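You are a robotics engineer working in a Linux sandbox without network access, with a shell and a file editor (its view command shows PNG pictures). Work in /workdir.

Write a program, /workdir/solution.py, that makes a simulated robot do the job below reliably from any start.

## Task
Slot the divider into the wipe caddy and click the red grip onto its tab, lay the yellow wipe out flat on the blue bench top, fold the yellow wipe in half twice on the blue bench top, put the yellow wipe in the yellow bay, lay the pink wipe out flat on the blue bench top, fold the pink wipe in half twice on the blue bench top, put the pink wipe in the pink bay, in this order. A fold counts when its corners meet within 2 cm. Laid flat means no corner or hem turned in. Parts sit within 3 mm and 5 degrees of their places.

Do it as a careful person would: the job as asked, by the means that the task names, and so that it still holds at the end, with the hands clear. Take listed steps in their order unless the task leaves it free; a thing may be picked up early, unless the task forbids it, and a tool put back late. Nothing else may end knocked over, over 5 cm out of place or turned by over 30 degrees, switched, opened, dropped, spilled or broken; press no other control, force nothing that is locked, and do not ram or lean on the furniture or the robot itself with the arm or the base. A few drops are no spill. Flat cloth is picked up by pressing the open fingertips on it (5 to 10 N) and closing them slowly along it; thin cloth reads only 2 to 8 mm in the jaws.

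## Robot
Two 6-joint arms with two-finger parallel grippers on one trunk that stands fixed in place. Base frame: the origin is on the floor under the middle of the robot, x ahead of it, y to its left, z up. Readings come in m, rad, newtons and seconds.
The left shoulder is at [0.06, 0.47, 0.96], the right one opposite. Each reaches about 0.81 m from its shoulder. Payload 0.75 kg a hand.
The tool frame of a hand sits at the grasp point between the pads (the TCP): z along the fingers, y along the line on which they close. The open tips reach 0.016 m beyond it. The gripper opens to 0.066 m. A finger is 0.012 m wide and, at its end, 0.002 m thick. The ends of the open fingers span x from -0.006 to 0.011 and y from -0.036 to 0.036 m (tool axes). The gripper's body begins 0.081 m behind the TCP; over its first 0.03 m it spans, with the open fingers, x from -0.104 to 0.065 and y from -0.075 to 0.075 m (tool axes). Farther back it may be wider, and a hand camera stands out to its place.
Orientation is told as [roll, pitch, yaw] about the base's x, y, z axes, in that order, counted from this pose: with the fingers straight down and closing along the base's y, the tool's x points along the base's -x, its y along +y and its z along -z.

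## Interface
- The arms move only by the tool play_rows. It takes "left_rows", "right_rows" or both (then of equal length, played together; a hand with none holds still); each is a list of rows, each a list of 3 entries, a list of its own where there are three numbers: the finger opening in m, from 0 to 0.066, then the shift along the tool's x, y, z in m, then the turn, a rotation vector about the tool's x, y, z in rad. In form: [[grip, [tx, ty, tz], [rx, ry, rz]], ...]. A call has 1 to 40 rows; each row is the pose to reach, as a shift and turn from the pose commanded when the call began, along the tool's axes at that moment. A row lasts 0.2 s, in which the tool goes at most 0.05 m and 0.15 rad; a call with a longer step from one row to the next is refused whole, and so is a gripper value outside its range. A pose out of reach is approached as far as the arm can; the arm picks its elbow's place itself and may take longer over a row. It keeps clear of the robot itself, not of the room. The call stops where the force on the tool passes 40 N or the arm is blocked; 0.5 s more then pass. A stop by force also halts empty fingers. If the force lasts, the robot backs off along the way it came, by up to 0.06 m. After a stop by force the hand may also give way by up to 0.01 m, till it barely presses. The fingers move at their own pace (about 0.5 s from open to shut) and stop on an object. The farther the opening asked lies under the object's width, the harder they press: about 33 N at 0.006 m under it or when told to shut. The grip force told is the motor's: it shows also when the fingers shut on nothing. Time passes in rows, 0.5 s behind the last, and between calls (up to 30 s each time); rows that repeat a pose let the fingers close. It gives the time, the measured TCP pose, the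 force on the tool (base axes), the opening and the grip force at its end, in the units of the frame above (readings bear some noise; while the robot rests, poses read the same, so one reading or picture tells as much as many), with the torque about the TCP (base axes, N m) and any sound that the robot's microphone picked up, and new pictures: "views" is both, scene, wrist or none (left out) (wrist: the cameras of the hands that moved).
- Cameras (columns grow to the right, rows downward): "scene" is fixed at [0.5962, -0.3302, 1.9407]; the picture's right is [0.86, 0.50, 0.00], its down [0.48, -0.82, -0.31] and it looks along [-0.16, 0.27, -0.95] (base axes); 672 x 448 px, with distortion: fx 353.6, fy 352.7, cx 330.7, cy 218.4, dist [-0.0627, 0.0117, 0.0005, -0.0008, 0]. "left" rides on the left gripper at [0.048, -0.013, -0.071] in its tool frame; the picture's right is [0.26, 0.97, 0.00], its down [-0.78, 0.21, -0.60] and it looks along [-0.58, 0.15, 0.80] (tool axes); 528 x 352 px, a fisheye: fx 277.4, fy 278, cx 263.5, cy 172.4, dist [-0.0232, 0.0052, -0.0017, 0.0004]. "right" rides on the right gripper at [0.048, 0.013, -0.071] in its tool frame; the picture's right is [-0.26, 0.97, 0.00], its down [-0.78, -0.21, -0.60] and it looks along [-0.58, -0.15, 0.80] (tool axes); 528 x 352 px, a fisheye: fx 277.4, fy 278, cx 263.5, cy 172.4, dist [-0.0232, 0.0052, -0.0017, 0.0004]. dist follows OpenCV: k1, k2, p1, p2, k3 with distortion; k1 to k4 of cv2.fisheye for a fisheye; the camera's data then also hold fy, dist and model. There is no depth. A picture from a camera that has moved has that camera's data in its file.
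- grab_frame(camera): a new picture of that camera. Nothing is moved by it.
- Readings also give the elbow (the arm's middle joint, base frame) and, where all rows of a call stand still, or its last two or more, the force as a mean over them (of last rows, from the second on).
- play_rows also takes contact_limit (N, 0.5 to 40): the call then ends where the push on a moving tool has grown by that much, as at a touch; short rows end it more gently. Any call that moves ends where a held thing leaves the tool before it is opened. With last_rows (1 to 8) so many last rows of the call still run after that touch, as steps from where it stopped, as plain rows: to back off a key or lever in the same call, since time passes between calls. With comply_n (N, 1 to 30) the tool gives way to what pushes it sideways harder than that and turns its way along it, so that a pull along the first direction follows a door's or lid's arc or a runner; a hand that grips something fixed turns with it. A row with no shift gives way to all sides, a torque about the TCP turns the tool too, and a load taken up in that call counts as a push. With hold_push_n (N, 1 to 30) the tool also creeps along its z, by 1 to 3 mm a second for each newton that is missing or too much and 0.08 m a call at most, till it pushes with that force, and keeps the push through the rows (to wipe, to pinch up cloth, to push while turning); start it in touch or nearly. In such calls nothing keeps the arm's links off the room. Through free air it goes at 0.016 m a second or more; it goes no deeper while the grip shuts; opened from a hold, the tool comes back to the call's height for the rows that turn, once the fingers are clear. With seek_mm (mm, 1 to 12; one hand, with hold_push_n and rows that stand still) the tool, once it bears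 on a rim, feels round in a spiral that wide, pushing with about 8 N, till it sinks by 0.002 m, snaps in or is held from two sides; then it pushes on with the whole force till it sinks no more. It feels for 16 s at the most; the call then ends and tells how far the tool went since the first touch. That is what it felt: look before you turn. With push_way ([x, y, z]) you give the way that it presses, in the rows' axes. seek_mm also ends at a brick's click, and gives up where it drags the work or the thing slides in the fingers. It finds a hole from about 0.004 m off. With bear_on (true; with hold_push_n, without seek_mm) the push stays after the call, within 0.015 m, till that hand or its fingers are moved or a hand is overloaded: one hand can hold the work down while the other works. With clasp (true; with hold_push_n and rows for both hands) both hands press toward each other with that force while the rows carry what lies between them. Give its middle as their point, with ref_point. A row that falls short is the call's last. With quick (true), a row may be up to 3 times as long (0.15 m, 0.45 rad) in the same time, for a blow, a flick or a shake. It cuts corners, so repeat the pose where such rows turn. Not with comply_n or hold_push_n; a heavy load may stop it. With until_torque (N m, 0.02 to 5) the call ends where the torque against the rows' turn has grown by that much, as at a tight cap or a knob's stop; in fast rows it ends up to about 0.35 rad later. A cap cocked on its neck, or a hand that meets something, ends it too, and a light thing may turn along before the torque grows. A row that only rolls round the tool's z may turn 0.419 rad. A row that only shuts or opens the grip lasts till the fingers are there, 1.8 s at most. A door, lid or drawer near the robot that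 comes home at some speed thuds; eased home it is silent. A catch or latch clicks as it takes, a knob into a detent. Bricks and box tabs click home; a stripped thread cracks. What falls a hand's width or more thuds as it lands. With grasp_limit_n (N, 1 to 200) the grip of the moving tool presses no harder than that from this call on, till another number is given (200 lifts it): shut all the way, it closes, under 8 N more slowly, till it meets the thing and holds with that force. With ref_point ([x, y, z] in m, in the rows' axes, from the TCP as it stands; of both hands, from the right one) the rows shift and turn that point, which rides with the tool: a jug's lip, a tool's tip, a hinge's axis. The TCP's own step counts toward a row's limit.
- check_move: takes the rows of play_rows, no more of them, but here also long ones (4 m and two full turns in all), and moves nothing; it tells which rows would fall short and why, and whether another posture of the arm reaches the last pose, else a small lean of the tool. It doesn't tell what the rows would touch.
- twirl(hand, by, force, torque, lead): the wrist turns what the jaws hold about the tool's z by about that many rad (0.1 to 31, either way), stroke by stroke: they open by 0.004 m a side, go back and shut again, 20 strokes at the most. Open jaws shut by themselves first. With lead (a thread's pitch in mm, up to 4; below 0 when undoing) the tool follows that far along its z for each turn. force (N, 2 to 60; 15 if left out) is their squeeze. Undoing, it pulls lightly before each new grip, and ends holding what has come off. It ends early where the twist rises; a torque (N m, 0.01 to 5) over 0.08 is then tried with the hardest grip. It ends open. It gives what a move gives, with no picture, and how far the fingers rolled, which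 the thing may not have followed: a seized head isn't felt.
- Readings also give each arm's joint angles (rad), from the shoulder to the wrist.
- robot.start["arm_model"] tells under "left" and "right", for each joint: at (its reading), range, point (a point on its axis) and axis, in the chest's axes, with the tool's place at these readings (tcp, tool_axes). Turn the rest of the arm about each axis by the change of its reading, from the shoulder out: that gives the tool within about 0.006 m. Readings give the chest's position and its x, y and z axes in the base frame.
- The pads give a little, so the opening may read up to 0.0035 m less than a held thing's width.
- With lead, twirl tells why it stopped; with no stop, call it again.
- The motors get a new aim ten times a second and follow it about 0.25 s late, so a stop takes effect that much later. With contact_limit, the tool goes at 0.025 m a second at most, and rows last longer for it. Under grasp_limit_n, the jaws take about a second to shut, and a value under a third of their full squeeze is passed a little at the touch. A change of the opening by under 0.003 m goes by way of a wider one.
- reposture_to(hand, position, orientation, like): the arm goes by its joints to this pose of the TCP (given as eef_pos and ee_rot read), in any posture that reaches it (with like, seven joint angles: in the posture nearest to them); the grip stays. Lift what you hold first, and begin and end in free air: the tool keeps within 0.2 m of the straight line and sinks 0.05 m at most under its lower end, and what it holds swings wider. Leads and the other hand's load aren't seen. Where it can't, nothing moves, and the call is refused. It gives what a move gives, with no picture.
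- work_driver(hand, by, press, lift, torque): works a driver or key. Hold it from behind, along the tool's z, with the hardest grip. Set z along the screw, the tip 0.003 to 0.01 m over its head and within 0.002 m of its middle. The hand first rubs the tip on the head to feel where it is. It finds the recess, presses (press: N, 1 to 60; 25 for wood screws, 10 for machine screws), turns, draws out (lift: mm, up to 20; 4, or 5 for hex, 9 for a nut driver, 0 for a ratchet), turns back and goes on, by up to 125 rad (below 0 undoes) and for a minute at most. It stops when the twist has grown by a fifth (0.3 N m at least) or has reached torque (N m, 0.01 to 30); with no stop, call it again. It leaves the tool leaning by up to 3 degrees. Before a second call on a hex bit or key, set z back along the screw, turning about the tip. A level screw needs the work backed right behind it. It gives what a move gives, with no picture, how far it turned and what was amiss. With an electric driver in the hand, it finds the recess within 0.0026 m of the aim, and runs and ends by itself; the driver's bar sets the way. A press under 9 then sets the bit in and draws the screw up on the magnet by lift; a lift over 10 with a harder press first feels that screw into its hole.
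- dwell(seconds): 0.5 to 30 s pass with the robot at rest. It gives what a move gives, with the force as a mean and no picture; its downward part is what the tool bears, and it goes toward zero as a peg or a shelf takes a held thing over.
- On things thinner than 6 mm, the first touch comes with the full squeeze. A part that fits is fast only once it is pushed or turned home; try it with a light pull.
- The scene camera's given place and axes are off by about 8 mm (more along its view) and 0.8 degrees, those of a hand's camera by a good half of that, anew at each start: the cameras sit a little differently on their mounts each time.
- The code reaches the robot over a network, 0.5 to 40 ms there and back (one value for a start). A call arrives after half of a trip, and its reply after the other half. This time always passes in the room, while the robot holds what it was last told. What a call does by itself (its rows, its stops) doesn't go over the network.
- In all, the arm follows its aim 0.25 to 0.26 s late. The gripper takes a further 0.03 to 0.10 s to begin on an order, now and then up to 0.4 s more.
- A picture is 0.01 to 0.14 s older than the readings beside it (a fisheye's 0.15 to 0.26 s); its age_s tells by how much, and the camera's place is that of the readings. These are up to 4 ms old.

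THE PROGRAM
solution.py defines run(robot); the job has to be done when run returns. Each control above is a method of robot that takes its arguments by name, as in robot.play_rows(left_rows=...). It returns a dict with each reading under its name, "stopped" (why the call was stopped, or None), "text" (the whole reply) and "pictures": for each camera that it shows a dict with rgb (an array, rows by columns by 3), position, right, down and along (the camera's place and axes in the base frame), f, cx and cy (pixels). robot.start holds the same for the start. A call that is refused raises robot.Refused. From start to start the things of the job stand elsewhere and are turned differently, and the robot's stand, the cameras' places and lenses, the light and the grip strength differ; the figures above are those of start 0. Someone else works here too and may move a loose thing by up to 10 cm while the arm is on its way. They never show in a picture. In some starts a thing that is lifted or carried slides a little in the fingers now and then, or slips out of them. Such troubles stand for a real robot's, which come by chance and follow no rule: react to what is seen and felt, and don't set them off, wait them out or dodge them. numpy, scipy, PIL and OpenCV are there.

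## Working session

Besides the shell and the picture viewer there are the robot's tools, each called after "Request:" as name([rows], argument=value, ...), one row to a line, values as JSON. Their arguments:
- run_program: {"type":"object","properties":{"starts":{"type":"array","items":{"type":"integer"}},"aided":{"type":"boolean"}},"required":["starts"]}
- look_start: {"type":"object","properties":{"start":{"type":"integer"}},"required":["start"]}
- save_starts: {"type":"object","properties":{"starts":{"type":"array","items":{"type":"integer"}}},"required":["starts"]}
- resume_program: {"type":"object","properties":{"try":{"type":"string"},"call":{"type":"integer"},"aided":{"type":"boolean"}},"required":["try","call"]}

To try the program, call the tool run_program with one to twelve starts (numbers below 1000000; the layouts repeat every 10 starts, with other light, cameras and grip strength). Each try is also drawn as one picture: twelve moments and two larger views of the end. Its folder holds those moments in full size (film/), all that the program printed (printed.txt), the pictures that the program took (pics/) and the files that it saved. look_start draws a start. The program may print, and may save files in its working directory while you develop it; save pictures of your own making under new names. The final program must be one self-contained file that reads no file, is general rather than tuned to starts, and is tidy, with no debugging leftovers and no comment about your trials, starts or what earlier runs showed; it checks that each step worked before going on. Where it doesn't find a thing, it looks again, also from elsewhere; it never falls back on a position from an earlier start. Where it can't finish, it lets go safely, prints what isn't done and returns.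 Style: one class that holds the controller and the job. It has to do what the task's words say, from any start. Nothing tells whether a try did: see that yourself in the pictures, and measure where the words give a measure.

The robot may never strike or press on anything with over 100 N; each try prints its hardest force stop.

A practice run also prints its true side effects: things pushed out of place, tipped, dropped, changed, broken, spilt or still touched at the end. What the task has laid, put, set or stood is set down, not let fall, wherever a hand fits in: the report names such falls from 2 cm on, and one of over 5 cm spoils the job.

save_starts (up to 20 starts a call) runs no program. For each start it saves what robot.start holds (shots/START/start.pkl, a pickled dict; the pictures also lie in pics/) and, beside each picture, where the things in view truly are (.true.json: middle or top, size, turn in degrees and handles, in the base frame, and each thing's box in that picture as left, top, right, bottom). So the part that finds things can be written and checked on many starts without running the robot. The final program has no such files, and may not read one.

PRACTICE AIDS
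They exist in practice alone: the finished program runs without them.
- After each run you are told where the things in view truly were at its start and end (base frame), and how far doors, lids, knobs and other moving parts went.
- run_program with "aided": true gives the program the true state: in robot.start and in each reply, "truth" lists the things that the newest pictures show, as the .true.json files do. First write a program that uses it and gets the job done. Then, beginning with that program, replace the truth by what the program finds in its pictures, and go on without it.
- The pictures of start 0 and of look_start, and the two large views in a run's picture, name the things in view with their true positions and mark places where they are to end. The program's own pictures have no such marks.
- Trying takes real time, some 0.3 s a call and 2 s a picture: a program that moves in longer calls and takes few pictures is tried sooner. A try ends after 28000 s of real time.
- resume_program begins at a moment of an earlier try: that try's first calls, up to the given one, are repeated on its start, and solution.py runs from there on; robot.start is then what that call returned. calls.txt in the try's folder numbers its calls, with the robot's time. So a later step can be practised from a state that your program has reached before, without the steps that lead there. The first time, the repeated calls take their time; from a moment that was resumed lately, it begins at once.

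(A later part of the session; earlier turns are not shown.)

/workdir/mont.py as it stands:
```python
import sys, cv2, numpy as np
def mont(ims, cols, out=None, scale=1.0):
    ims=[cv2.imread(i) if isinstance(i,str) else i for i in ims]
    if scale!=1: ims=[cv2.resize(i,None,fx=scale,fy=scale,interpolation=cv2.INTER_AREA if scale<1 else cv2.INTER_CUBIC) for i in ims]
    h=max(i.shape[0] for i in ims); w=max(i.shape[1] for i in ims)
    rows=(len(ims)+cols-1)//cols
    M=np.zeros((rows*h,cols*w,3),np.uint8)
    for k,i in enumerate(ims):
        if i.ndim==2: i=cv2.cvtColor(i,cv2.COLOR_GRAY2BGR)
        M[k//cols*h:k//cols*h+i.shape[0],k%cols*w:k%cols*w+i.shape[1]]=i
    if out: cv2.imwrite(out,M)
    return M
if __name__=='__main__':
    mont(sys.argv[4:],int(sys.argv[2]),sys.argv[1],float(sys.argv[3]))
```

View /workdir/v/a.png

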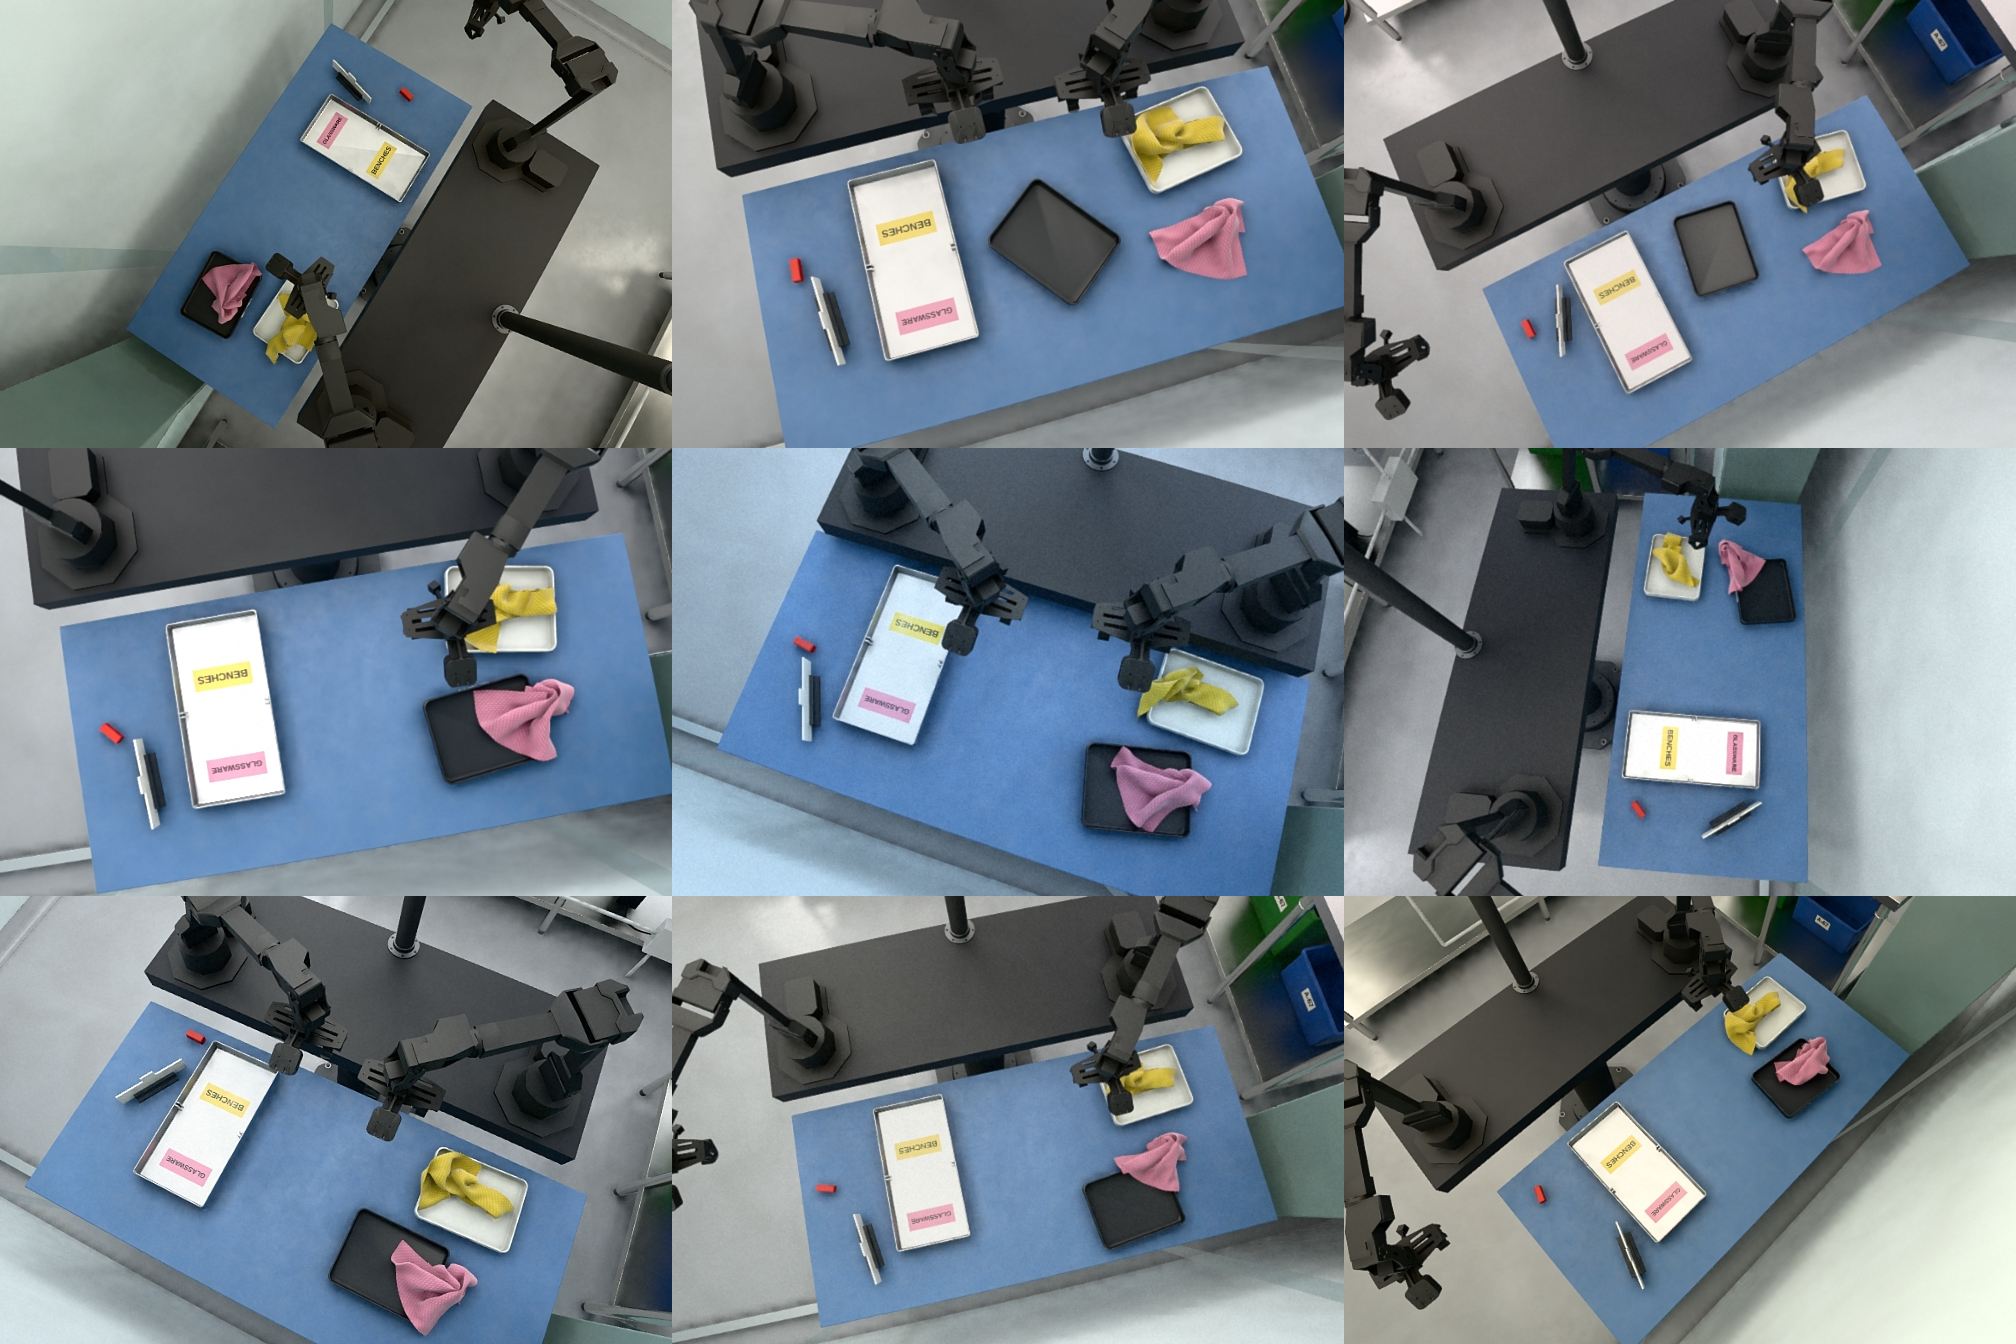

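Request:
look_start(start=1)

```text
time: 0.0
left_eef_pos: [0.3602, 0.2121, 1.0556]
left_ee_rot: [0.01, 0.016, -0.003]
left_wrist_force: [-0.2, -0.7, 0.5]
left_moment: [0.05, 0.02, 0.01]
left_opening: 0.066
left_grip_force: 0.1
left_joint angles: [0.709, 0.136, 0.0, 1.414, 0.002, 1.611, 0.703]
left_elbow: [0.136, 0.4051, 1.249]
right_eef_pos: [0.329, -0.1277, 1.019]
right_ee_rot: [-0.017, 0.016, 0.003]
right_wrist_force: [-0.2, 0.6, -0.6]
right_moment: [0.0, -0.03, 0.01]
right_opening: 0.066
right_grip_force: 0.1
right_joint angles: [0.904, 0.281, 0.0, 1.333, 0.002, 1.55, 0.901]
right_elbow: [0.147, -0.36, 1.2319]
chest position: [-0.0, 0.0001, 0.9601]
chest axes: [[1.0, 0.0, 0.0], [0.0, 1.0, 0.0], [0.0, 0.0, 1.0]]
pictures: runs/002_start1/pics/000_scene.png, runs/002_start1/pics/000_right.png, runs/002_start1/pics/000_left.png
```

```bash
cd /workdir; mkdir -p dev; cat > dev/base.py <<'E'
import numpy as np, cv2, time
from scipy.spatial.transform import Rotation as Rot

DOWN = np.diag([-1.0, 1.0, -1.0])
def rpy(r): return Rot.from_euler('xyz', r).as_matrix() @ DOWN
def pose(yaw=0.0, tilt=0.0, toward=0.0):
    ax = np.array([np.sin(toward), -np.cos(toward), 0.0])
    return Rot.from_rotvec(ax*tilt).as_matrix() @ Rot.from_euler('z', yaw).as_matrix() @ DOWN
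class Base:
    def __init__(s, robot):
        s.r = robot; s.last = robot.start
        s.cmd = {h: [np.array(robot.start[h+'_eef_pos']), rpy(robot.start[h+'_ee_rot'])] for h in ('left','right')}
        s.grip = {h: min(0.066,robot.start[h+'_opening']) for h in ('left','right')}
    def pos(s,h): return np.array(s.last[h+'_eef_pos'])
    def rot(s,h): return rpy(s.last[h+'_ee_rot'])
    def move(s, step=0.04, hold=0, n=None, **kw):
        tg = {h: kw.pop(h) for h in ('left','right') if h in kw}
        N = n or 1
        for h,(p,R,g) in tg.items():
            p0,R0 = s.cmd[h]
            N = max(N, int(np.ceil(np.linalg.norm(np.array(p)-p0)/step)), int(np.ceil(np.linalg.norm(Rot.from_matrix(R0.T@R).as_rotvec())/0.14)))
        for h,(p,R,g) in tg.items():
            p0,R0 = s.cmd[h]
            d = R0.T@(np.array(p)-p0); w = Rot.from_matrix(R0.T@R).as_rotvec()
            g = s.grip[h] if g is None else g
            kw[h+'_rows'] = [[g, list(d*min(1,(i+1)/N)), list(w*min(1,(i+1)/N))] for i in range(N+hold)]
            s.cmd[h] = [np.array(p,float),R]; s.grip[h]=g
        t=time.time()
        s.last = s.r.play_rows(**kw)
        print('move', N, 'real %.1f'%(time.time()-t), 't', s.last['time'], s.last['stopped'], [(h, np.round((s.pos(h)-s.cmd[h][0])*1000,1), np.round(np.degrees(Rot.from_matrix(s.rot(h)@s.cmd[h][1].T).as_rotvec()),1), s.last[h+'_wrist_force']) for h in tg])
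        return s.last
E
cat dev/base.py > solution.py; cat >> solution.py <<'E'
def run(robot):
    import os
    print(os.getcwd(), os.listdir('.'), os.path.exists('/workdir/dev'), os.cpu_count())
    print(robot.start['truth'])
    print([a for a in dir(robot) if not a.startswith('_')])
    b = Base(robot)
    r = b.move(left=([0.33,0.40,0.93],pose(0),None), right=([0.40,-0.45,0.90],pose(0),None), views='both')
    print(r['text']); print(r.keys()); print(r['truth'])
    b.move(left=([0.33,0.40,0.87],pose(0,0.0),None), right=([0.42,-0.50,0.80],pose(0),None), views='wrist')
    b.move(left=([0.55,0.40,0.87],pose(0,0.3),None), right=([0.58,-0.45,0.86],pose(np.pi/2),None), views='wrist')
    b.move(left=([0.58,0.40,0.90],pose(0,0.6),None), right=([0.45,-0.25,0.86],pose(np.pi/2),None), views='wrist')
    b.move(right=([0.45,-0.33,0.81],pose(np.pi/2),None), views='wrist')
    b.move(right=([0.45,-0.25,0.86],pose(0),None), views='wrist')
    t=time.time(); r=robot.grab_frame(camera='scene'); print(time.time()-t, r.keys(), r['text'])
    r=robot.check_move(right_rows=[[0.066,[-0.3,0,0],[0,0,0]]]); print(r)
E
```

```text
(no output)
```

Request:
run_program(starts=[1], aided=true)

```text
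start 1: the program ran to its end; ended at 12 s after 8 calls; force stops 0; side effects: none; picture: runs/003_start1/film.png
truly, at the start (base frame, m): divider middle [0.543, -0.45, 0.779], turned 6.0 degrees; red grip middle [0.417, -0.503, 0.751], turned -1.0 degrees; yellow wipe middle [0.339, 0.402, 0.763], its own corners [[0.313, 0.513, 0.745], [0.333, 0.418, 0.745], [0.443, 0.306, 0.77], [0.256, 0.418, 0.745]], 28% lying open; blue bench top top [0.51, 0.05, 0.74], turned -90.0 degrees; yellow bay top [0.355, -0.25, 0.744], turned -90.0 degrees; pink wipe middle [0.567, 0.41, 0.758], its own corners [[0.59, 0.487, 0.741], [0.525, 0.414, 0.741], [0.534, 0.272, 0.744], [0.682, 0.458, 0.741]], 32% lying open; pink bay top [0.555, -0.25, 0.744], turned -90.0 degrees; wipe caddy middle [0.455, -0.25, 0.76], turned -90.0 degrees; white wash tray middle [0.343, 0.409, 0.752], turned -81.0 degrees; black wash tray middle [0.498, 0.059, 0.752], turned -142.0 degrees
truly, at the end (base frame, m): divider middle [0.543, -0.45, 0.779], turned 6.0 degrees; red grip middle [0.417, -0.503, 0.751], turned -1.0 degrees; yellow wipe middle [0.339, 0.402, 0.763], its own corners [[0.313, 0.513, 0.745], [0.333, 0.418, 0.745], [0.443, 0.306, 0.77], [0.256, 0.418, 0.745]], 28% lying open; blue bench top top [0.51, 0.05, 0.74], turned -90.0 degrees; yellow bay top [0.355, -0.25, 0.744], turned -90.0 degrees; pink wipe middle [0.567, 0.41, 0.758], its own corners [[0.59, 0.487, 0.741], [0.525, 0.414, 0.741], [0.534, 0.272, 0.744], [0.682, 0.458, 0.741]], 32% lying open; pink bay top [0.555, -0.25, 0.744], turned -90.0 degrees; wipe caddy middle [0.455, -0.25, 0.76], turned -90.0 degrees; divider rest middle [0.543, -0.45, 0.752], turned 6.0 degrees; white wash tray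 middle [0.343, 0.409, 0.752], turned -81.0 degrees; black wash tray middle [0.498, 0.059, 0.752], turned -142.0 degrees
 ('right', array([ 0.3,  1.6, -5.8]), array([0.3, 0.8, 0.1]), [10.8, 5.9, -2.0])]
move 3 real 1.5 t 9.5 None [('right', array([1.8, 3.8, 0.2]), array([ 0.7,  0.2, -0.1]), [6.5, 2.7, -0.5])]
move 12 real 2.7 t 12.4 None [('right', array([-3.1, -3.2, -5.9]), array([0.2, 1.1, 0.2]), [-3.3, -2.8, -4.5])]
0.6101062297821045 dict_keys(['stopped', 'text', 'taken', 'truth', 'pictures']) taken
{'stopped': None, 'text': 'right hand would fall short: row 1 (row 1: joint 2 at its end (1 is at the shoulder); short by 0.136 m and 0.0 rad; no clear posture reaches the last pose from here)', 'right hand would fall short': 'row 1 (row 1: joint 2 at its end (1 is at the shoulder); short by 0.136 m and 0.0 rad; no clear posture reaches the last pose from here)', 'truth': [{'name': 'divider', 'centre': [0.543, -0.45, 0.779], 'size': [0.192, 0.004, 0.066], 'yaw': 6.0, 'tilt': 0, 'foot_top_z': [0.746, 0.812]}, {'name': 'red grip', 'centre': [0.417, -0.503, 0.751], 'size': [0.05, 0.018, 0.022], 'yaw': -1.0, 'tilt': 0, 'foot_top_z': [0.74, 0.762]}, {'name': 'yellow wipe', 'centre': [0.339, 0.402, 0.763], 'corners': [[0.443, 0.306, 0.77], [0.377, 0.5, 0.776], [0.256, 0.418, 0.745], [0.303, 0.295, 0.79]], 'top_z': 0.796, 'own_corners': [[0.313, 0.513, 0.745], [0.333, 0.418, 0.745], [0.443, 0.306, 0.77], [0.256, 0.418, 0.745]], 'lies_open': 0.28}, {'name': 'blue bench top', 'top': [0.51, 0.05, 0.74], 'size': [1.29, 0.59], 'yaw': -90.0}, {'name': 'yellow bay', 'top': [0.355, -0.25, 0.744], 'size': [0.19, 0.188], 'yaw': -90.0}, {'name': 'pink wipe', 'centre': [0.567, 0.41, 0.758], 'corners': [[0.682, 0.458, 0.741], [0.52, 0.492, 0.749], [0.534, 0.272, 0.744], [0.602, 0.281, 0.763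]], 'top_z': 0.806, 'own_corners': [[0.59, 0.487, 0.741], [0.525, 0.414, 0.741], [0.534, 0.272, 0.744], [0.682, 0.458, 0.741]], 'lies_open': 0.32}, {'name': 'pink bay', 'top': [0.555, -0.25, 0.744], 'size': [0.19, 0.188], 'yaw': -90.0}, {'name': 'wipe caddy', 'centre': [0.455, -0.25, 0.76], 'size': [0.2, 0.4, 0.04], 'yaw': -90.0, 'tilt': 0, 'foot_top_z': [0.74, 0.78]}, {'name': 'divider rest', 'centre': [0.543, -0.45, 0.752], 'size': [0.12, 0.044, 0.024], 'yaw': 6.0, 'tilt': 0, 'foot_top_z': [0.74, 0.764]}, {'name': 'white wash tray', 'centre': [0.343, 0.409, 0.752], 'size': [0.24, 0.19, 0.025], 'yaw': -81.0, 'tilt': 0, 'foot_top_z': [0.74, 0.765]}, {'name': 'black wash tray', 'centre': [0.498, 0.059, 0.752], 'size': [0.24, 0.19, 0.025], 'yaw': -142.0, 'tilt': 0, 'foot_top_z': [0.74, 0.765]}], 'pictures': {}}
```

```bash
cd /workdir; ls -R runs/003_start1; cut -c1-900 runs/003_start1/printed.txt; cat runs/003_start1/calls.txt; python3 mont.py v/a.png 3 1.25 runs/003_start1/pics/*_{left,right}.png
```

```text
runs/003_start1:
calls.txt
film
film.png
pics
printed.txt
solution.py

runs/003_start1/film:
00_0s.png
01_0s.png
02_2s.png
03_2s.png
04_2s.png
05_8s.png
06_8s.png
07_12s.png
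08_12s.png
09_12s.png
10_12s.png
11_12s.png

runs/003_start1/pics:
000_left.json
000_left.png
000_right.json
000_right.png
000_scene.json
000_scene.png
001_left.json
001_left.png
001_right.json
001_right.png
001_scene.json
001_scene.png
002_left.json
002_left.png
002_right.json
002_right.png
003_left.json
003_left.png
003_right.json
003_right.png
004_left.json
004_left.png
004_right.json
004_right.png
006_right.json
006_right.png
007_right.json
007_right.png
008_scene.json
008_scene.png
/workdir/runs/003_start1 ['.link', 'solution.py', 'printed.txt', 'pics'] True 2
[{'name': 'divider', 'centre': [0.543, -0.45, 0.779], 'size': [0.192, 0.004, 0.066], 'yaw': 6.0, 'tilt': 0, 'foot_top_z': [0.746, 0.812]}, {'name': 'red grip', 'centre': [0.417, -0.503, 0.751], 'size': [0.05, 0.018, 0.022], 'yaw': -1.0, 'tilt': 0, 'foot_top_z': [0.74, 0.762]}, {'name': 'yellow wipe', 'centre': [0.339, 0.402, 0.763], 'corners': [[0.443, 0.306, 0.77], [0.377, 0.5, 0.776], [0.256, 0.418, 0.745], [0.303, 0.295, 0.79]], 'top_z': 0.796, 'own_corners': [[0.313, 0.513, 0.745], [0.333, 0.418, 0.745], [0.443, 0.306, 0.77], [0.256, 0.418, 0.745]], 'lies_open': 0.28}, {'name': 'blue bench top', 'top': [0.51, 0.05, 0.74], 'size': [1.29, 0.59], 'yaw': -90.0}, {'name': 'yellow bay', 'top': [0.355, -0.25, 0.744], 'size': [0.19, 0.188], 'yaw': -90.0}, {'name': 'pink wipe', 'centre': [0.567, 0.41, 0.758], 'corners': [[0.682, 0.458, 0.741], [0.52, 0.492, 0.749], [0.534, 0.272, 0.744], [0.6
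['Refused', 'start']
move 9 real 4.1 t 2.4 None [('left', array([ 1.1, -3.1, -0.5]), array([-0.2,  0.2,  0.1]), [8.1, -2.1, 0.0]), ('right', array([0.5, 3.6, 2.7]), array([ 0.9, -0.4,  0.1]), [0.9, 0.2, 3.7])]
time: 2.4
left_eef_pos: [0.3311, 0.3969, 0.9295]
left_ee_rot: [-0.003, 0.003, 0.002]
left_wrist_force: [8.1, -2.1, 0.0]
left_moment: [0.08, 0.05, 0.09]
left_opening: 0.066
left_grip_force: 0.1
left_joint angles: [0.26, -0.15, 0.0, 2.192, 0.005, 1.101, 0.258]
left_elbow: [0.0739, 0.4658, 1.2662]
right_eef_pos: [0.4005, -0.4464, 0.9027]
right_ee_rot: [0.016, -0.007, 0.002]
right_wrist_force: [0.9, 0.2, 3.7]
right_moment: [-0.03, 0.07, -0.06]
right_opening: 0.066
right_grip_force: 0.0
right_joint angles: [0.061, 0.073, 0.0, 2.03, 0.017, 1.031, 0.049]
right_elbow: [0.141, -0.465, 1.2549]
left joints allow a turn about the tool's z of: [3.316, -2.793]
right joints allow a turn about the tool's z of: [2.967, -2.967]
chest position: [-0.0, 0.0001, 0.9601]
chest axes: [[1.0, 0.0, 0.0], [0.0, 1.0, 0.0], [0.0, 0.0, 1.0]]
dict_keys(['stopped', 'text', 'time', 'left_eef_pos', 'left_ee_rot', 'left_wrist_force', 'left_moment', 'left_opening', 'left_grip_force', 'left_joint angles', 'left_elbow', 'right_eef_pos', 'right_ee_rot', 'right_wrist_force', 'right_moment', 'right_opening', 'right_grip_force', 'right_joint angles', 'right_elbow', "left joints allow a turn about the tool's z of", "right joints allow a turn about the tool's z of", 'chest position', 'chest axes', 'truth', 'pictures'])
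[{'name': 'divider', 'centre': [0.543, -0.45, 0.779], 'size': [0.192, 0.004, 0.066], 'yaw': 6.0, 'tilt': 0, 'foot_top_z': [0.746, 0.812]}, {'name': 'red grip', 'centre': [0.417, -0.503, 0.751], 'size': [0.05, 0.018, 0.022], 'yaw': -1.0, 'tilt': 0, 'foot_top_z': [0.74, 0.762]}, {'name': 'yellow wipe', 'centre': [0.339, 0.402, 0.763], 'corners': [[0.443, 0.306, 0.77], [0.377, 0.5, 0.776], [0.256, 0.418, 0.745], [0.303, 0.295, 0.79]], 'top_z': 0.796, 'own_corners': [[0.313, 0.513, 0.745], [0.333, 0.418, 0.745], [0.443, 0.306, 0.77], [0.256, 0.418, 0.745]], 'lies_open': 0.28}, {'name': 'blue bench top', 'top': [0.51, 0.05, 0.74], 'size': [1.29, 0.59], 'yaw': -90.0}, {'name': 'yellow bay', 'top': [0.355, -0.25, 0.744], 'size': [0.19, 0.188], 'yaw': -90.0}, {'name': 'pink wipe', 'centre': [0.567, 0.41, 0.758], 'corners': [[0.682, 0.458, 0.741], [0.52, 0.492, 0.749], [0.534, 0.272, 0.744], [0.6
move 3 real 2.2 t 3.5 None [('left', array([ 1.8, -3.1,  4.6]), array([-0.5, -0.7, -0. ]), [0.5, -0.9, 3.2]), ('right', array([-1.2,  6.9,  1.4]), array([1. , 0.1, 0.2]), [-3.5, 1.1, 2.4])]
move 12 real 3.2 t 6.6 None [('left', array([-3.6, -3.9,  0.5]), array([-0.8,  0.5, -0.2]), [-10.9, 1.4, -0.1]), ('right', array([-2.8,  1.2, -2.2]), array([ 0.8,  0.5, -0.8]), [-15.7, -0.3, 0.2])]
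move 6 real 2.6 t 8.4 None [('left', array([ 0.1, -0.1, -7.9]), array([-0.5,  1.2,  0.2]), [11.6, -1.5, -3.5]), ('right', array([ 0.3,  1.6, -5.8]), array([0.3, 0.8, 0.1]), [10.8, 5.9, -2.0])]
move 3 real 1.5 t 9.5 None [('right', array([1.8, 3.8, 0.2]), array([ 0.7,  0.2, -0.1]), [6.5, 2.7, -0.5])]
move 12 real 2.7 t 12.4 None [('right', array([-3.1, -3.2, -5.9]), array([0.2, 1.1, 0.2]), [-3.3, -2.8, -4.5])]
0.6101062297821045 dict_keys(['stopped', 'text', 'taken', 'truth', 'pictures']) taken
{'stopped': None, 'text': 'right hand would fall short: row 1 (row 1: joint 2 at its end (1 is at the shoulder); short by 0.136 m and 0.0 rad; no clear posture reaches the last pose from here)', 'right hand would fall short': 'row 1 (row 1: joint 2 at its end (1 is at the shoulder); short by 0.136 m and 0.0 rad; no clear posture reaches the last pose from here)', 'truth': [{'name': 'divider', 'centre': [0.543, -0.45, 0.779], 'size': [0.192, 0.004, 0.066], 'yaw': 6.0, 'tilt': 0, 'foot_top_z': [0.746, 0.812]}, {'name': 'red grip', 'centre': [0.417, -0.503, 0.751], 'size': [0.05, 0.018, 0.022], 'yaw': -1.0, 'tilt': 0, 'foot_top_z': [0.74, 0.762]}, {'name': 'yellow wipe', 'centre': [0.339, 0.402, 0.763], 'corners': [[0.443, 0.306, 0.77], [0.377, 0.5, 0.776], [0.256, 0.418, 0.745], [0.303, 0.295, 0.79]], 'top_z': 0.796, 'own_corners': [[0.313, 0.513, 0.745], [0.333, 0.418, 0.745], [0.443, 0.3
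1 2.4 s play_rows
2 3.5 s play_rows
3 6.6 s play_rows
4 8.4 s play_rows
5 9.5 s play_rows
6 12.4 s play_rows
7 12.4 s grab_frame
8 12.4 s check_move
```

View /workdir/v/a.png

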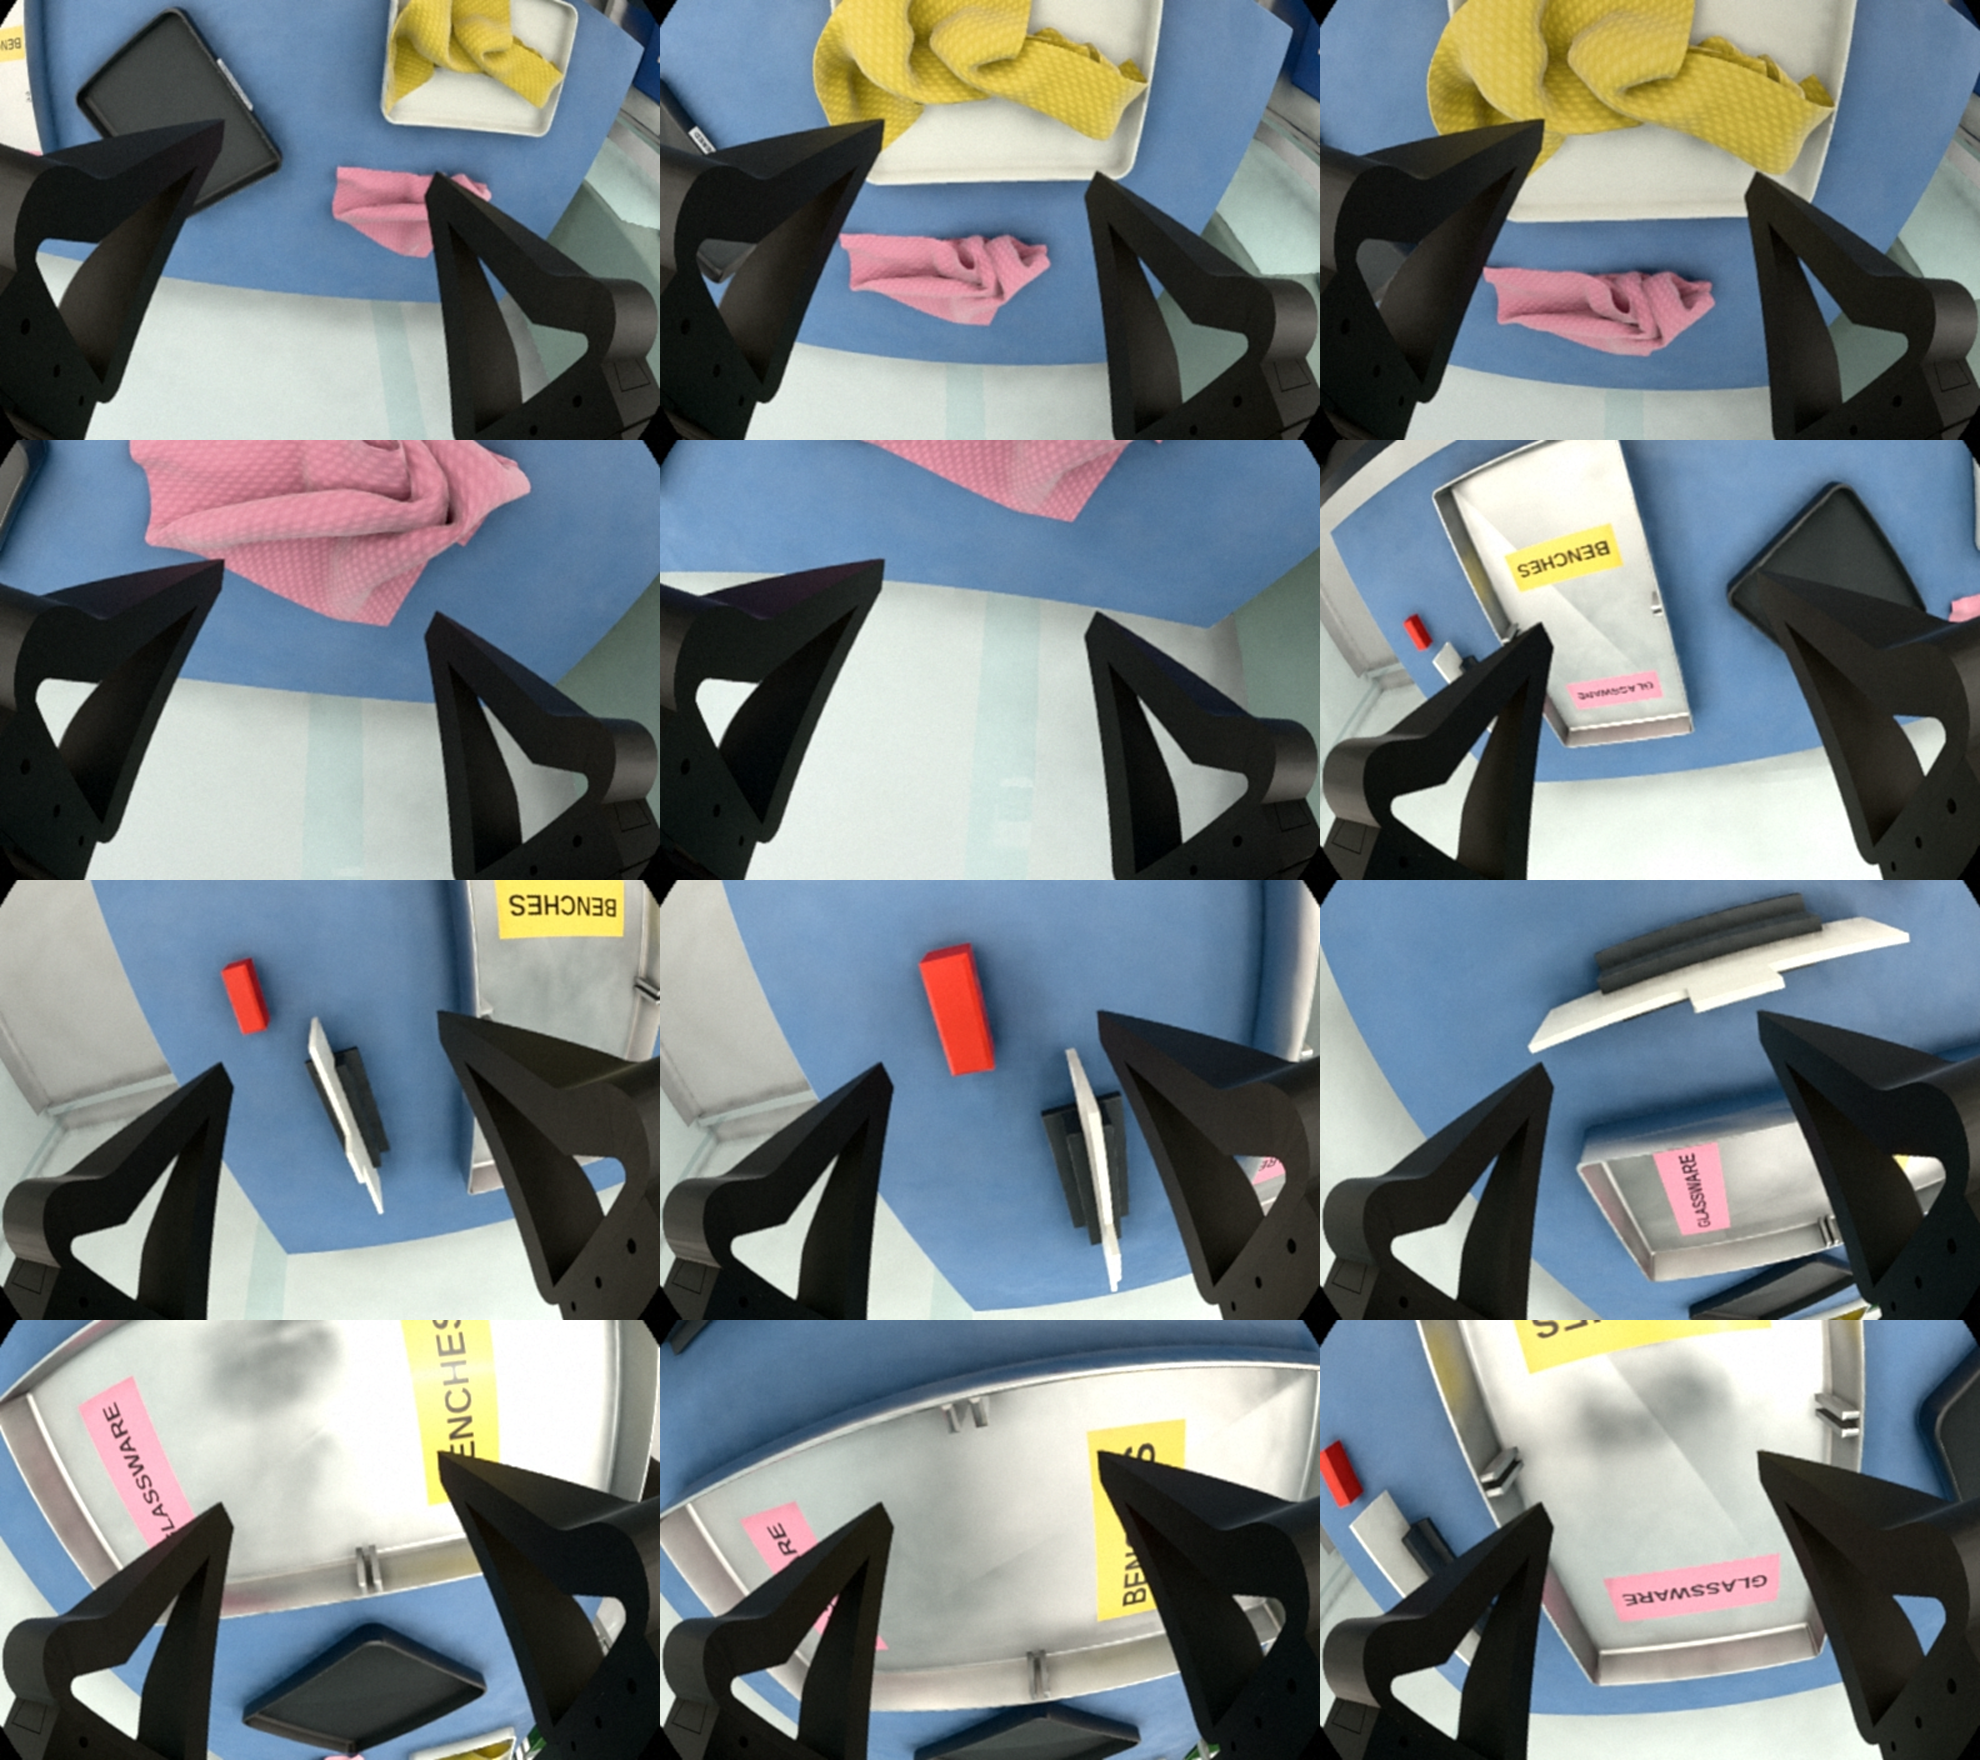

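View /workdir/runs/003_start1/film.png

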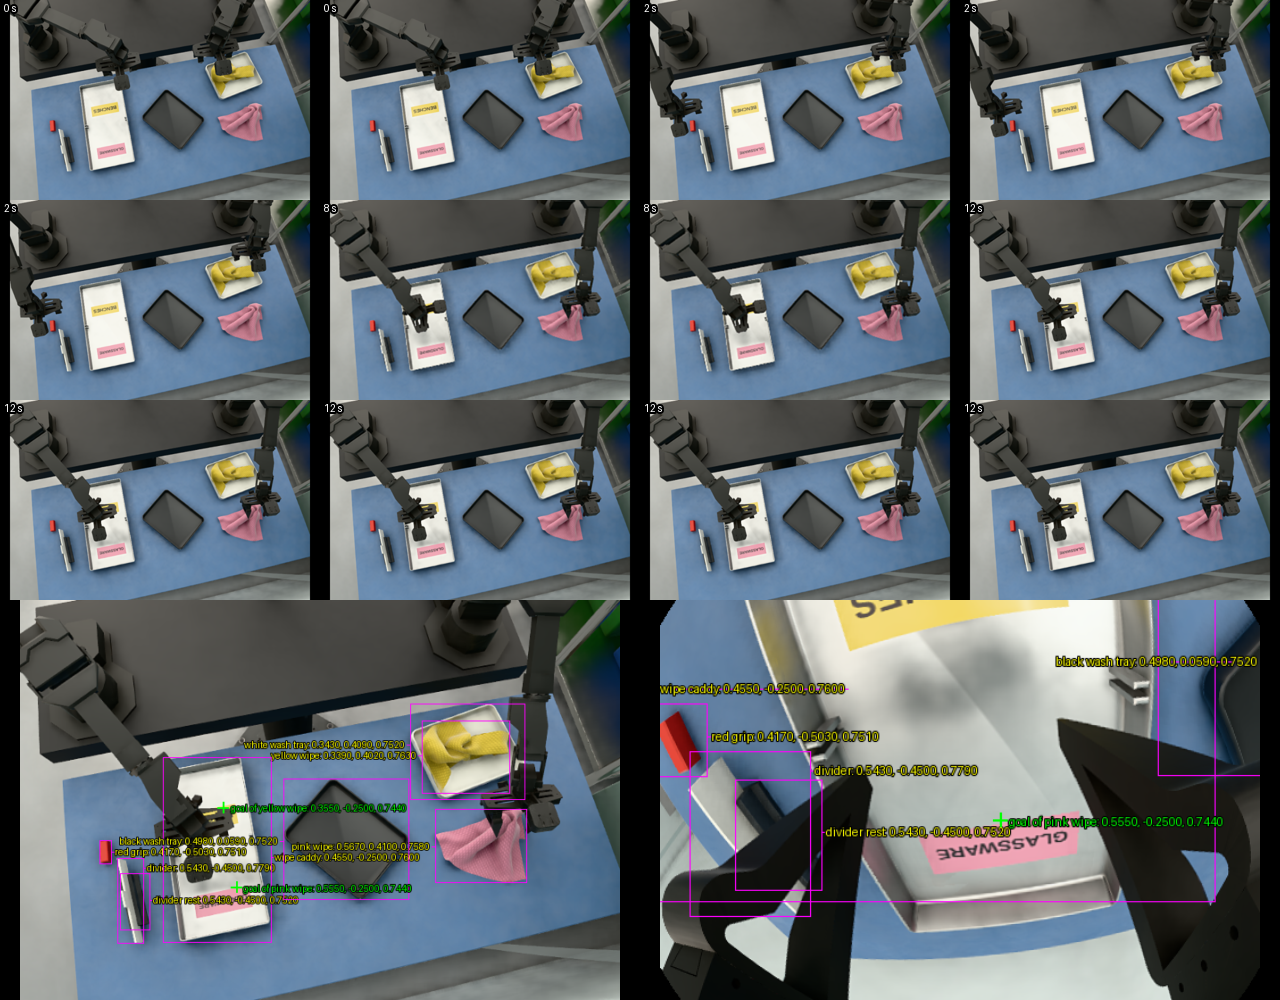

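```bash
cd /workdir; cat dev/base.py > solution.py; cat >> solution.py <<'E'
def run(robot):
    b = Base(robot)
    def tr(n='yellow wipe'):
        for t in b.last['truth']:
            if t['name']==n: print('   ',t); return t
    c=np.array(tr()['centre'])
    b.move(left=([c[0],c[1],0.86],pose(-0.5),0.05), right=([0.35,-0.3,1.0],pose(1.2,1.0,1.2),None), views='both')
    b.move(left=([c[0],c[1],0.765],pose(-0.5),0.05), views='both')
    print(b.last['text'])
    b.move(left=([c[0],c[1],0.765],pose(-0.5),0.0), hold=4, views='both'); tr()
    print(b.last['left_opening'],b.last['left_grip_force'])
    b.move(left=([c[0],c[1],1.1],pose(-0.5),0.0), views='both'); tr()
    print(b.last['left_opening'],b.last['left_grip_force'])
    b.move(left=([0.42,0.1,1.1],pose(-0.8),0.0), views='both'); tr()
    b.last=robot.grab_frame(camera='right'); tr()
    b.last=robot.dwell(seconds=1); 
    b.last=robot.grab_frame(camera='right'); tr()
    b.move(left=([0.42,0.1,0.95],pose(-0.8),0.0), views='both'); tr()
    b.move(left=([0.35,0.15,0.78],pose(-0.8),0.0), views='both'); tr()
    b.move(left=([0.35,0.15,0.78],pose(-0.8),0.06), hold=2,views='both'); tr()
    b.move(left=([0.33,0.3,1.0],pose(-0.8),0.06), views='both'); tr()
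E
```

```text
(no output)
```

Request:
run_program(starts=[13], aided=true)

```text
start 13: the program ran to its end; ended at 20 s after 12 calls; force stops 0; side effects: none; picture: runs/004_start13/film.png
truly, at the start (base frame, m): divider middle [0.585, -0.442, 0.779], turned 3.0 degrees; red grip middle [0.467, -0.509, 0.751], turned -137.0 degrees; yellow wipe middle [0.337, 0.394, 0.761], its own corners [[0.308, 0.498, 0.745], [0.342, 0.421, 0.745], [0.436, 0.345, 0.774], [0.25, 0.382, 0.745]], 28% lying open; blue bench top top [0.51, 0.05, 0.74], turned -90.0 degrees; yellow bay top [0.355, -0.25, 0.744], turned -90.0 degrees; pink wipe middle [0.569, 0.414, 0.765], its own corners [[0.592, 0.491, 0.742], [0.534, 0.413, 0.741], [0.508, 0.288, 0.745], [0.679, 0.44, 0.755]], 29% lying open; pink bay top [0.555, -0.25, 0.744], turned -90.0 degrees; white wash tray middle [0.34, 0.378, 0.752], turned -99.0 degrees; black wash tray middle [0.593, 0.298, 0.752], turned -84.0 degrees; divider rest middle [0.585, -0.442, 0.752], turned 3.0 degrees
truly, at the end (base frame, m): divider middle [0.585, -0.442, 0.779], turned 3.0 degrees; red grip middle [0.467, -0.509, 0.751], turned -137.0 degrees; yellow wipe middle [0.381, 0.155, 0.757], its own corners [[0.393, 0.223, 0.741], [0.377, 0.137, 0.741], [0.453, 0.036, 0.741], [0.342, 0.144, 0.741]], 25% lying open; blue bench top top [0.51, 0.05, 0.74], turned -90.0 degrees; yellow bay top [0.355, -0.25, 0.744], turned -90.0 degrees; pink wipe middle [0.569, 0.414, 0.765], its own corners [[0.592, 0.491, 0.742], [0.534, 0.413, 0.741], [0.508, 0.288, 0.745], [0.679, 0.44, 0.755]], 29% lying open; pink bay top [0.555, -0.25, 0.744], turned -90.0 degrees; white wash tray middle [0.34, 0.378, 0.752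], turned -99.0 degrees; wipe caddy middle [0.455, -0.25, 0.76], turned -90.0 degrees; divider rest middle [0.585, -0.442, 0.752], turned 3.0 degrees; black wash tray middle [0.593, 0.298, 0.752], turned -84.0 degrees
413, 0.205, 0.964], [0.396, 0.184, 0.954], [0.409, 0.036, 0.973]], 'top_z': 1.104, 'own_corners': [[0.413, 0.205, 0.964], [0.382, 0.147, 0.91], [0.431, 0.064, 0.896], [0.37, 0.136, 0.975]], 'lies_open': 0.12}
    {'name': 'yellow wipe', 'centre': [0.417, 0.126, 1.009], 'corners': [[0.443, 0.039, 0.945], [0.413, 0.205, 0.964], [0.396, 0.184, 0.955], [0.41, 0.037, 0.972]], 'top_z': 1.104, 'own_corners': [[0.413, 0.205, 0.964], [0.384, 0.146, 0.909], [0.431, 0.065, 0.895], [0.371, 0.136, 0.974]], 'lies_open': 0.12}
    {'name': 'yellow wipe', 'centre': [0.418, 0.124, 1.01], 'corners': [[0.458, 0.043, 0.937], [0.453, 0.171, 0.963], [0.409, 0.2, 0.962], [0.404, 0.046, 0.976]], 'top_z': 1.105, 'own_corners': [[0.409, 0.2, 0.962], [0.382, 0.142, 0.91], [0.45, 0.063, 0.898], [0.37, 0.134, 0.975]], 'lies_open': 0.12}
move 4 real 5.9 t 14.4 None [('left', array([-4.7, 17. , -3.1]), array([0.6, 0.4, 0.9]), [10.2, -9.5, 0.4])]
    {'name': 'yellow wipe', 'centre': [0.418, 0.122, 0.858], 'corners': [[0.456, 0.042, 0.784], [0.452, 0.169, 0.81], [0.408, 0.198, 0.81], [0.414, 0.035, 0.821]], 'top_z': 0.953, 'own_corners': [[0.408, 0.198, 0.81], [0.383, 0.138, 0.758], [0.446, 0.061, 0.745], [0.37, 0.131, 0.823]], 'lies_open': 0.12}
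move 5 real 6.7 t 15.9 None [('left', array([-0.9, 13.8,  5.9]), array([-0.5, -0.5,  1. ]), [1.9, -1.1, 3.8])]
    {'name': 'yellow wipe', 'centre': [0.382, 0.154, 0.758], 'corners': [[0.466, 0.053, 0.741], [0.408, 0.243, 0.741], [0.321, 0.199, 0.782], [0.368, 0.051, 0.749]], 'top_z': 0.792, 'own_corners': [[0.389, 0.221, 0.741], [0.376, 0.136, 0.741], [0.466, 0.053, 0.741], [0.342, 0.144, 0.741]], 'lies_open': 0.23}
move 1 real 6.0 t 17.8 None [('left', array([-1. , 14.3,  5. ]), array([-0.4, -0.6,  1. ]), [1.2, -3.0, -0.9])]
    {'name': 'yellow wipe', 'centre': [0.383, 0.156, 0.757], 'corners': [[0.454, 0.037, 0.741], [0.412, 0.244, 0.741], [0.327, 0.21, 0.755], [0.353, 0.049, 0.745]], 'top_z': 0.794, 'own_corners': [[0.393, 0.223, 0.741], [0.377, 0.137, 0.741], [0.454, 0.037, 0.741], [0.342, 0.144, 0.741]], 'lies_open': 0.25}
move 7 real 4.0 t 19.8 None [('left', array([-11.3,  13.8,  -6.6]), array([0.1, 0.6, 1. ]), [-0.2, -0.8, -4.3])]
    {'name': 'yellow wipe', 'centre': [0.381, 0.155, 0.757], 'corners': [[0.453, 0.036, 0.741], [0.413, 0.244, 0.741], [0.324, 0.205, 0.749], [0.352, 0.049, 0.741]], 'top_z': 0.794, 'own_corners': [[0.393, 0.223, 0.741], [0.377, 0.137, 0.741], [0.453, 0.036, 0.741], [0.342, 0.144, 0.741]], 'lies_open': 0.25}
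```

```bash
cd /workdir; grep -E "^move|^0" runs/004_start13/printed.txt; ls runs/004_start13/pics | grep png | tr '\n' ' '; P=runs/004_start13/pics; python3 mont.py v/a.png 3 1 $P/00{2,3,4}_left.png $P/005_{scene,left,right}.png $P/012_{scene,left,right}.png
```

```text
move 11 real 4.3 t 2.7 None [('left', array([ 1.1, -4.6,  0.2]), array([-0.7,  0.2, -0.1]), [6.6, -2.8, -1.8]), ('right', array([-0.4, -4.4, -1.3]), array([-1.2, -0.6, -0. ]), [1.0, 0.4, 4.9])]
move 3 real 2.9 t 3.9 None [('left', array([ 4.4, -5.6,  5.2]), array([-1. , -0.6,  0.2]), [1.7, -0.6, 4.3])]
move 1 real 8.8 t 6.6 None [('left', array([ 2.3, -5.1,  3.8]), array([-0.8, -0.3,  0.1]), [-1.8, -0.1, 6.6])]
0.009 27.9
move 9 real 8.6 t 8.9 None [('left', array([-1.6, -1.3, -5.9]), array([-0.4,  1. , -0.6]), [-0.6, 0.0, -5.1])]
0.0053 20.5
move 8 real 8.0 t 11.2 None [('left', array([-4.7, 17.8, -0.4]), array([0.3, 0.3, 0.8]), [-2.7, 3.1, -1.1])]
move 4 real 5.9 t 14.4 None [('left', array([-4.7, 17. , -3.1]), array([0.6, 0.4, 0.9]), [10.2, -9.5, 0.4])]
move 5 real 6.7 t 15.9 None [('left', array([-0.9, 13.8,  5.9]), array([-0.5, -0.5,  1. ]), [1.9, -1.1, 3.8])]
move 1 real 6.0 t 17.8 None [('left', array([-1. , 14.3,  5. ]), array([-0.4, -0.6,  1. ]), [1.2, -3.0, -0.9])]
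move 7 real 4.0 t 19.8 None [('left', array([-11.3,  13.8,  -6.6]), array([0.1, 0.6, 1. ]), [-0.2, -0.8, -4.3])]
000_left.png 000_right.png 000_scene.png 001_left.png 001_right.png 001_scene.png 002_left.png 002_scene.png 003_left.png 003_scene.png 004_left.png 004_scene.png 005_left.png 005_scene.png 006_right.png 008_right.png 009_left.png 009_scene.png 010_left.png 010_scene.png 011_left.png 011_scene.png 012_left.png 012_scene.png [ WARN:0@0.045] global loadsave.cpp:275 findDecoder imread_('runs/004_start13/pics/005_right.png'): can't open/read file: check file path/integrity
[ WARN:0@0.060] global loadsave.cpp:275 findDecoder imread_('runs/004_start13/pics/012_right.png'): can't open/read file: check file path/integrity
Traceback (most recent call last):
  File "/workdir/mont.py", line 14, in <module>
    mont(sys.argv[4:],int(sys.argv[2]),sys.argv[1],float(sys.argv[3]))
    ~~~~^^^^^^^^^^^^^^^^^^^^^^^^^^^^^^^^^^^^^^^^^^^^^^^^^^^^^^^^^^^^^^
  File "/workdir/mont.py", line 5, in mont
    h=max(i.shape[0] for i in ims); w=max(i.shape[1] for i in ims)
  File "/workdir/mont.py", line 5, in <genexpr>
    h=max(i.shape[0] for i in ims); w=max(i.shape[1] for i in ims)
          ^^^^^^^
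AttributeError: 'NoneType' object has no attribute 'shape'
```

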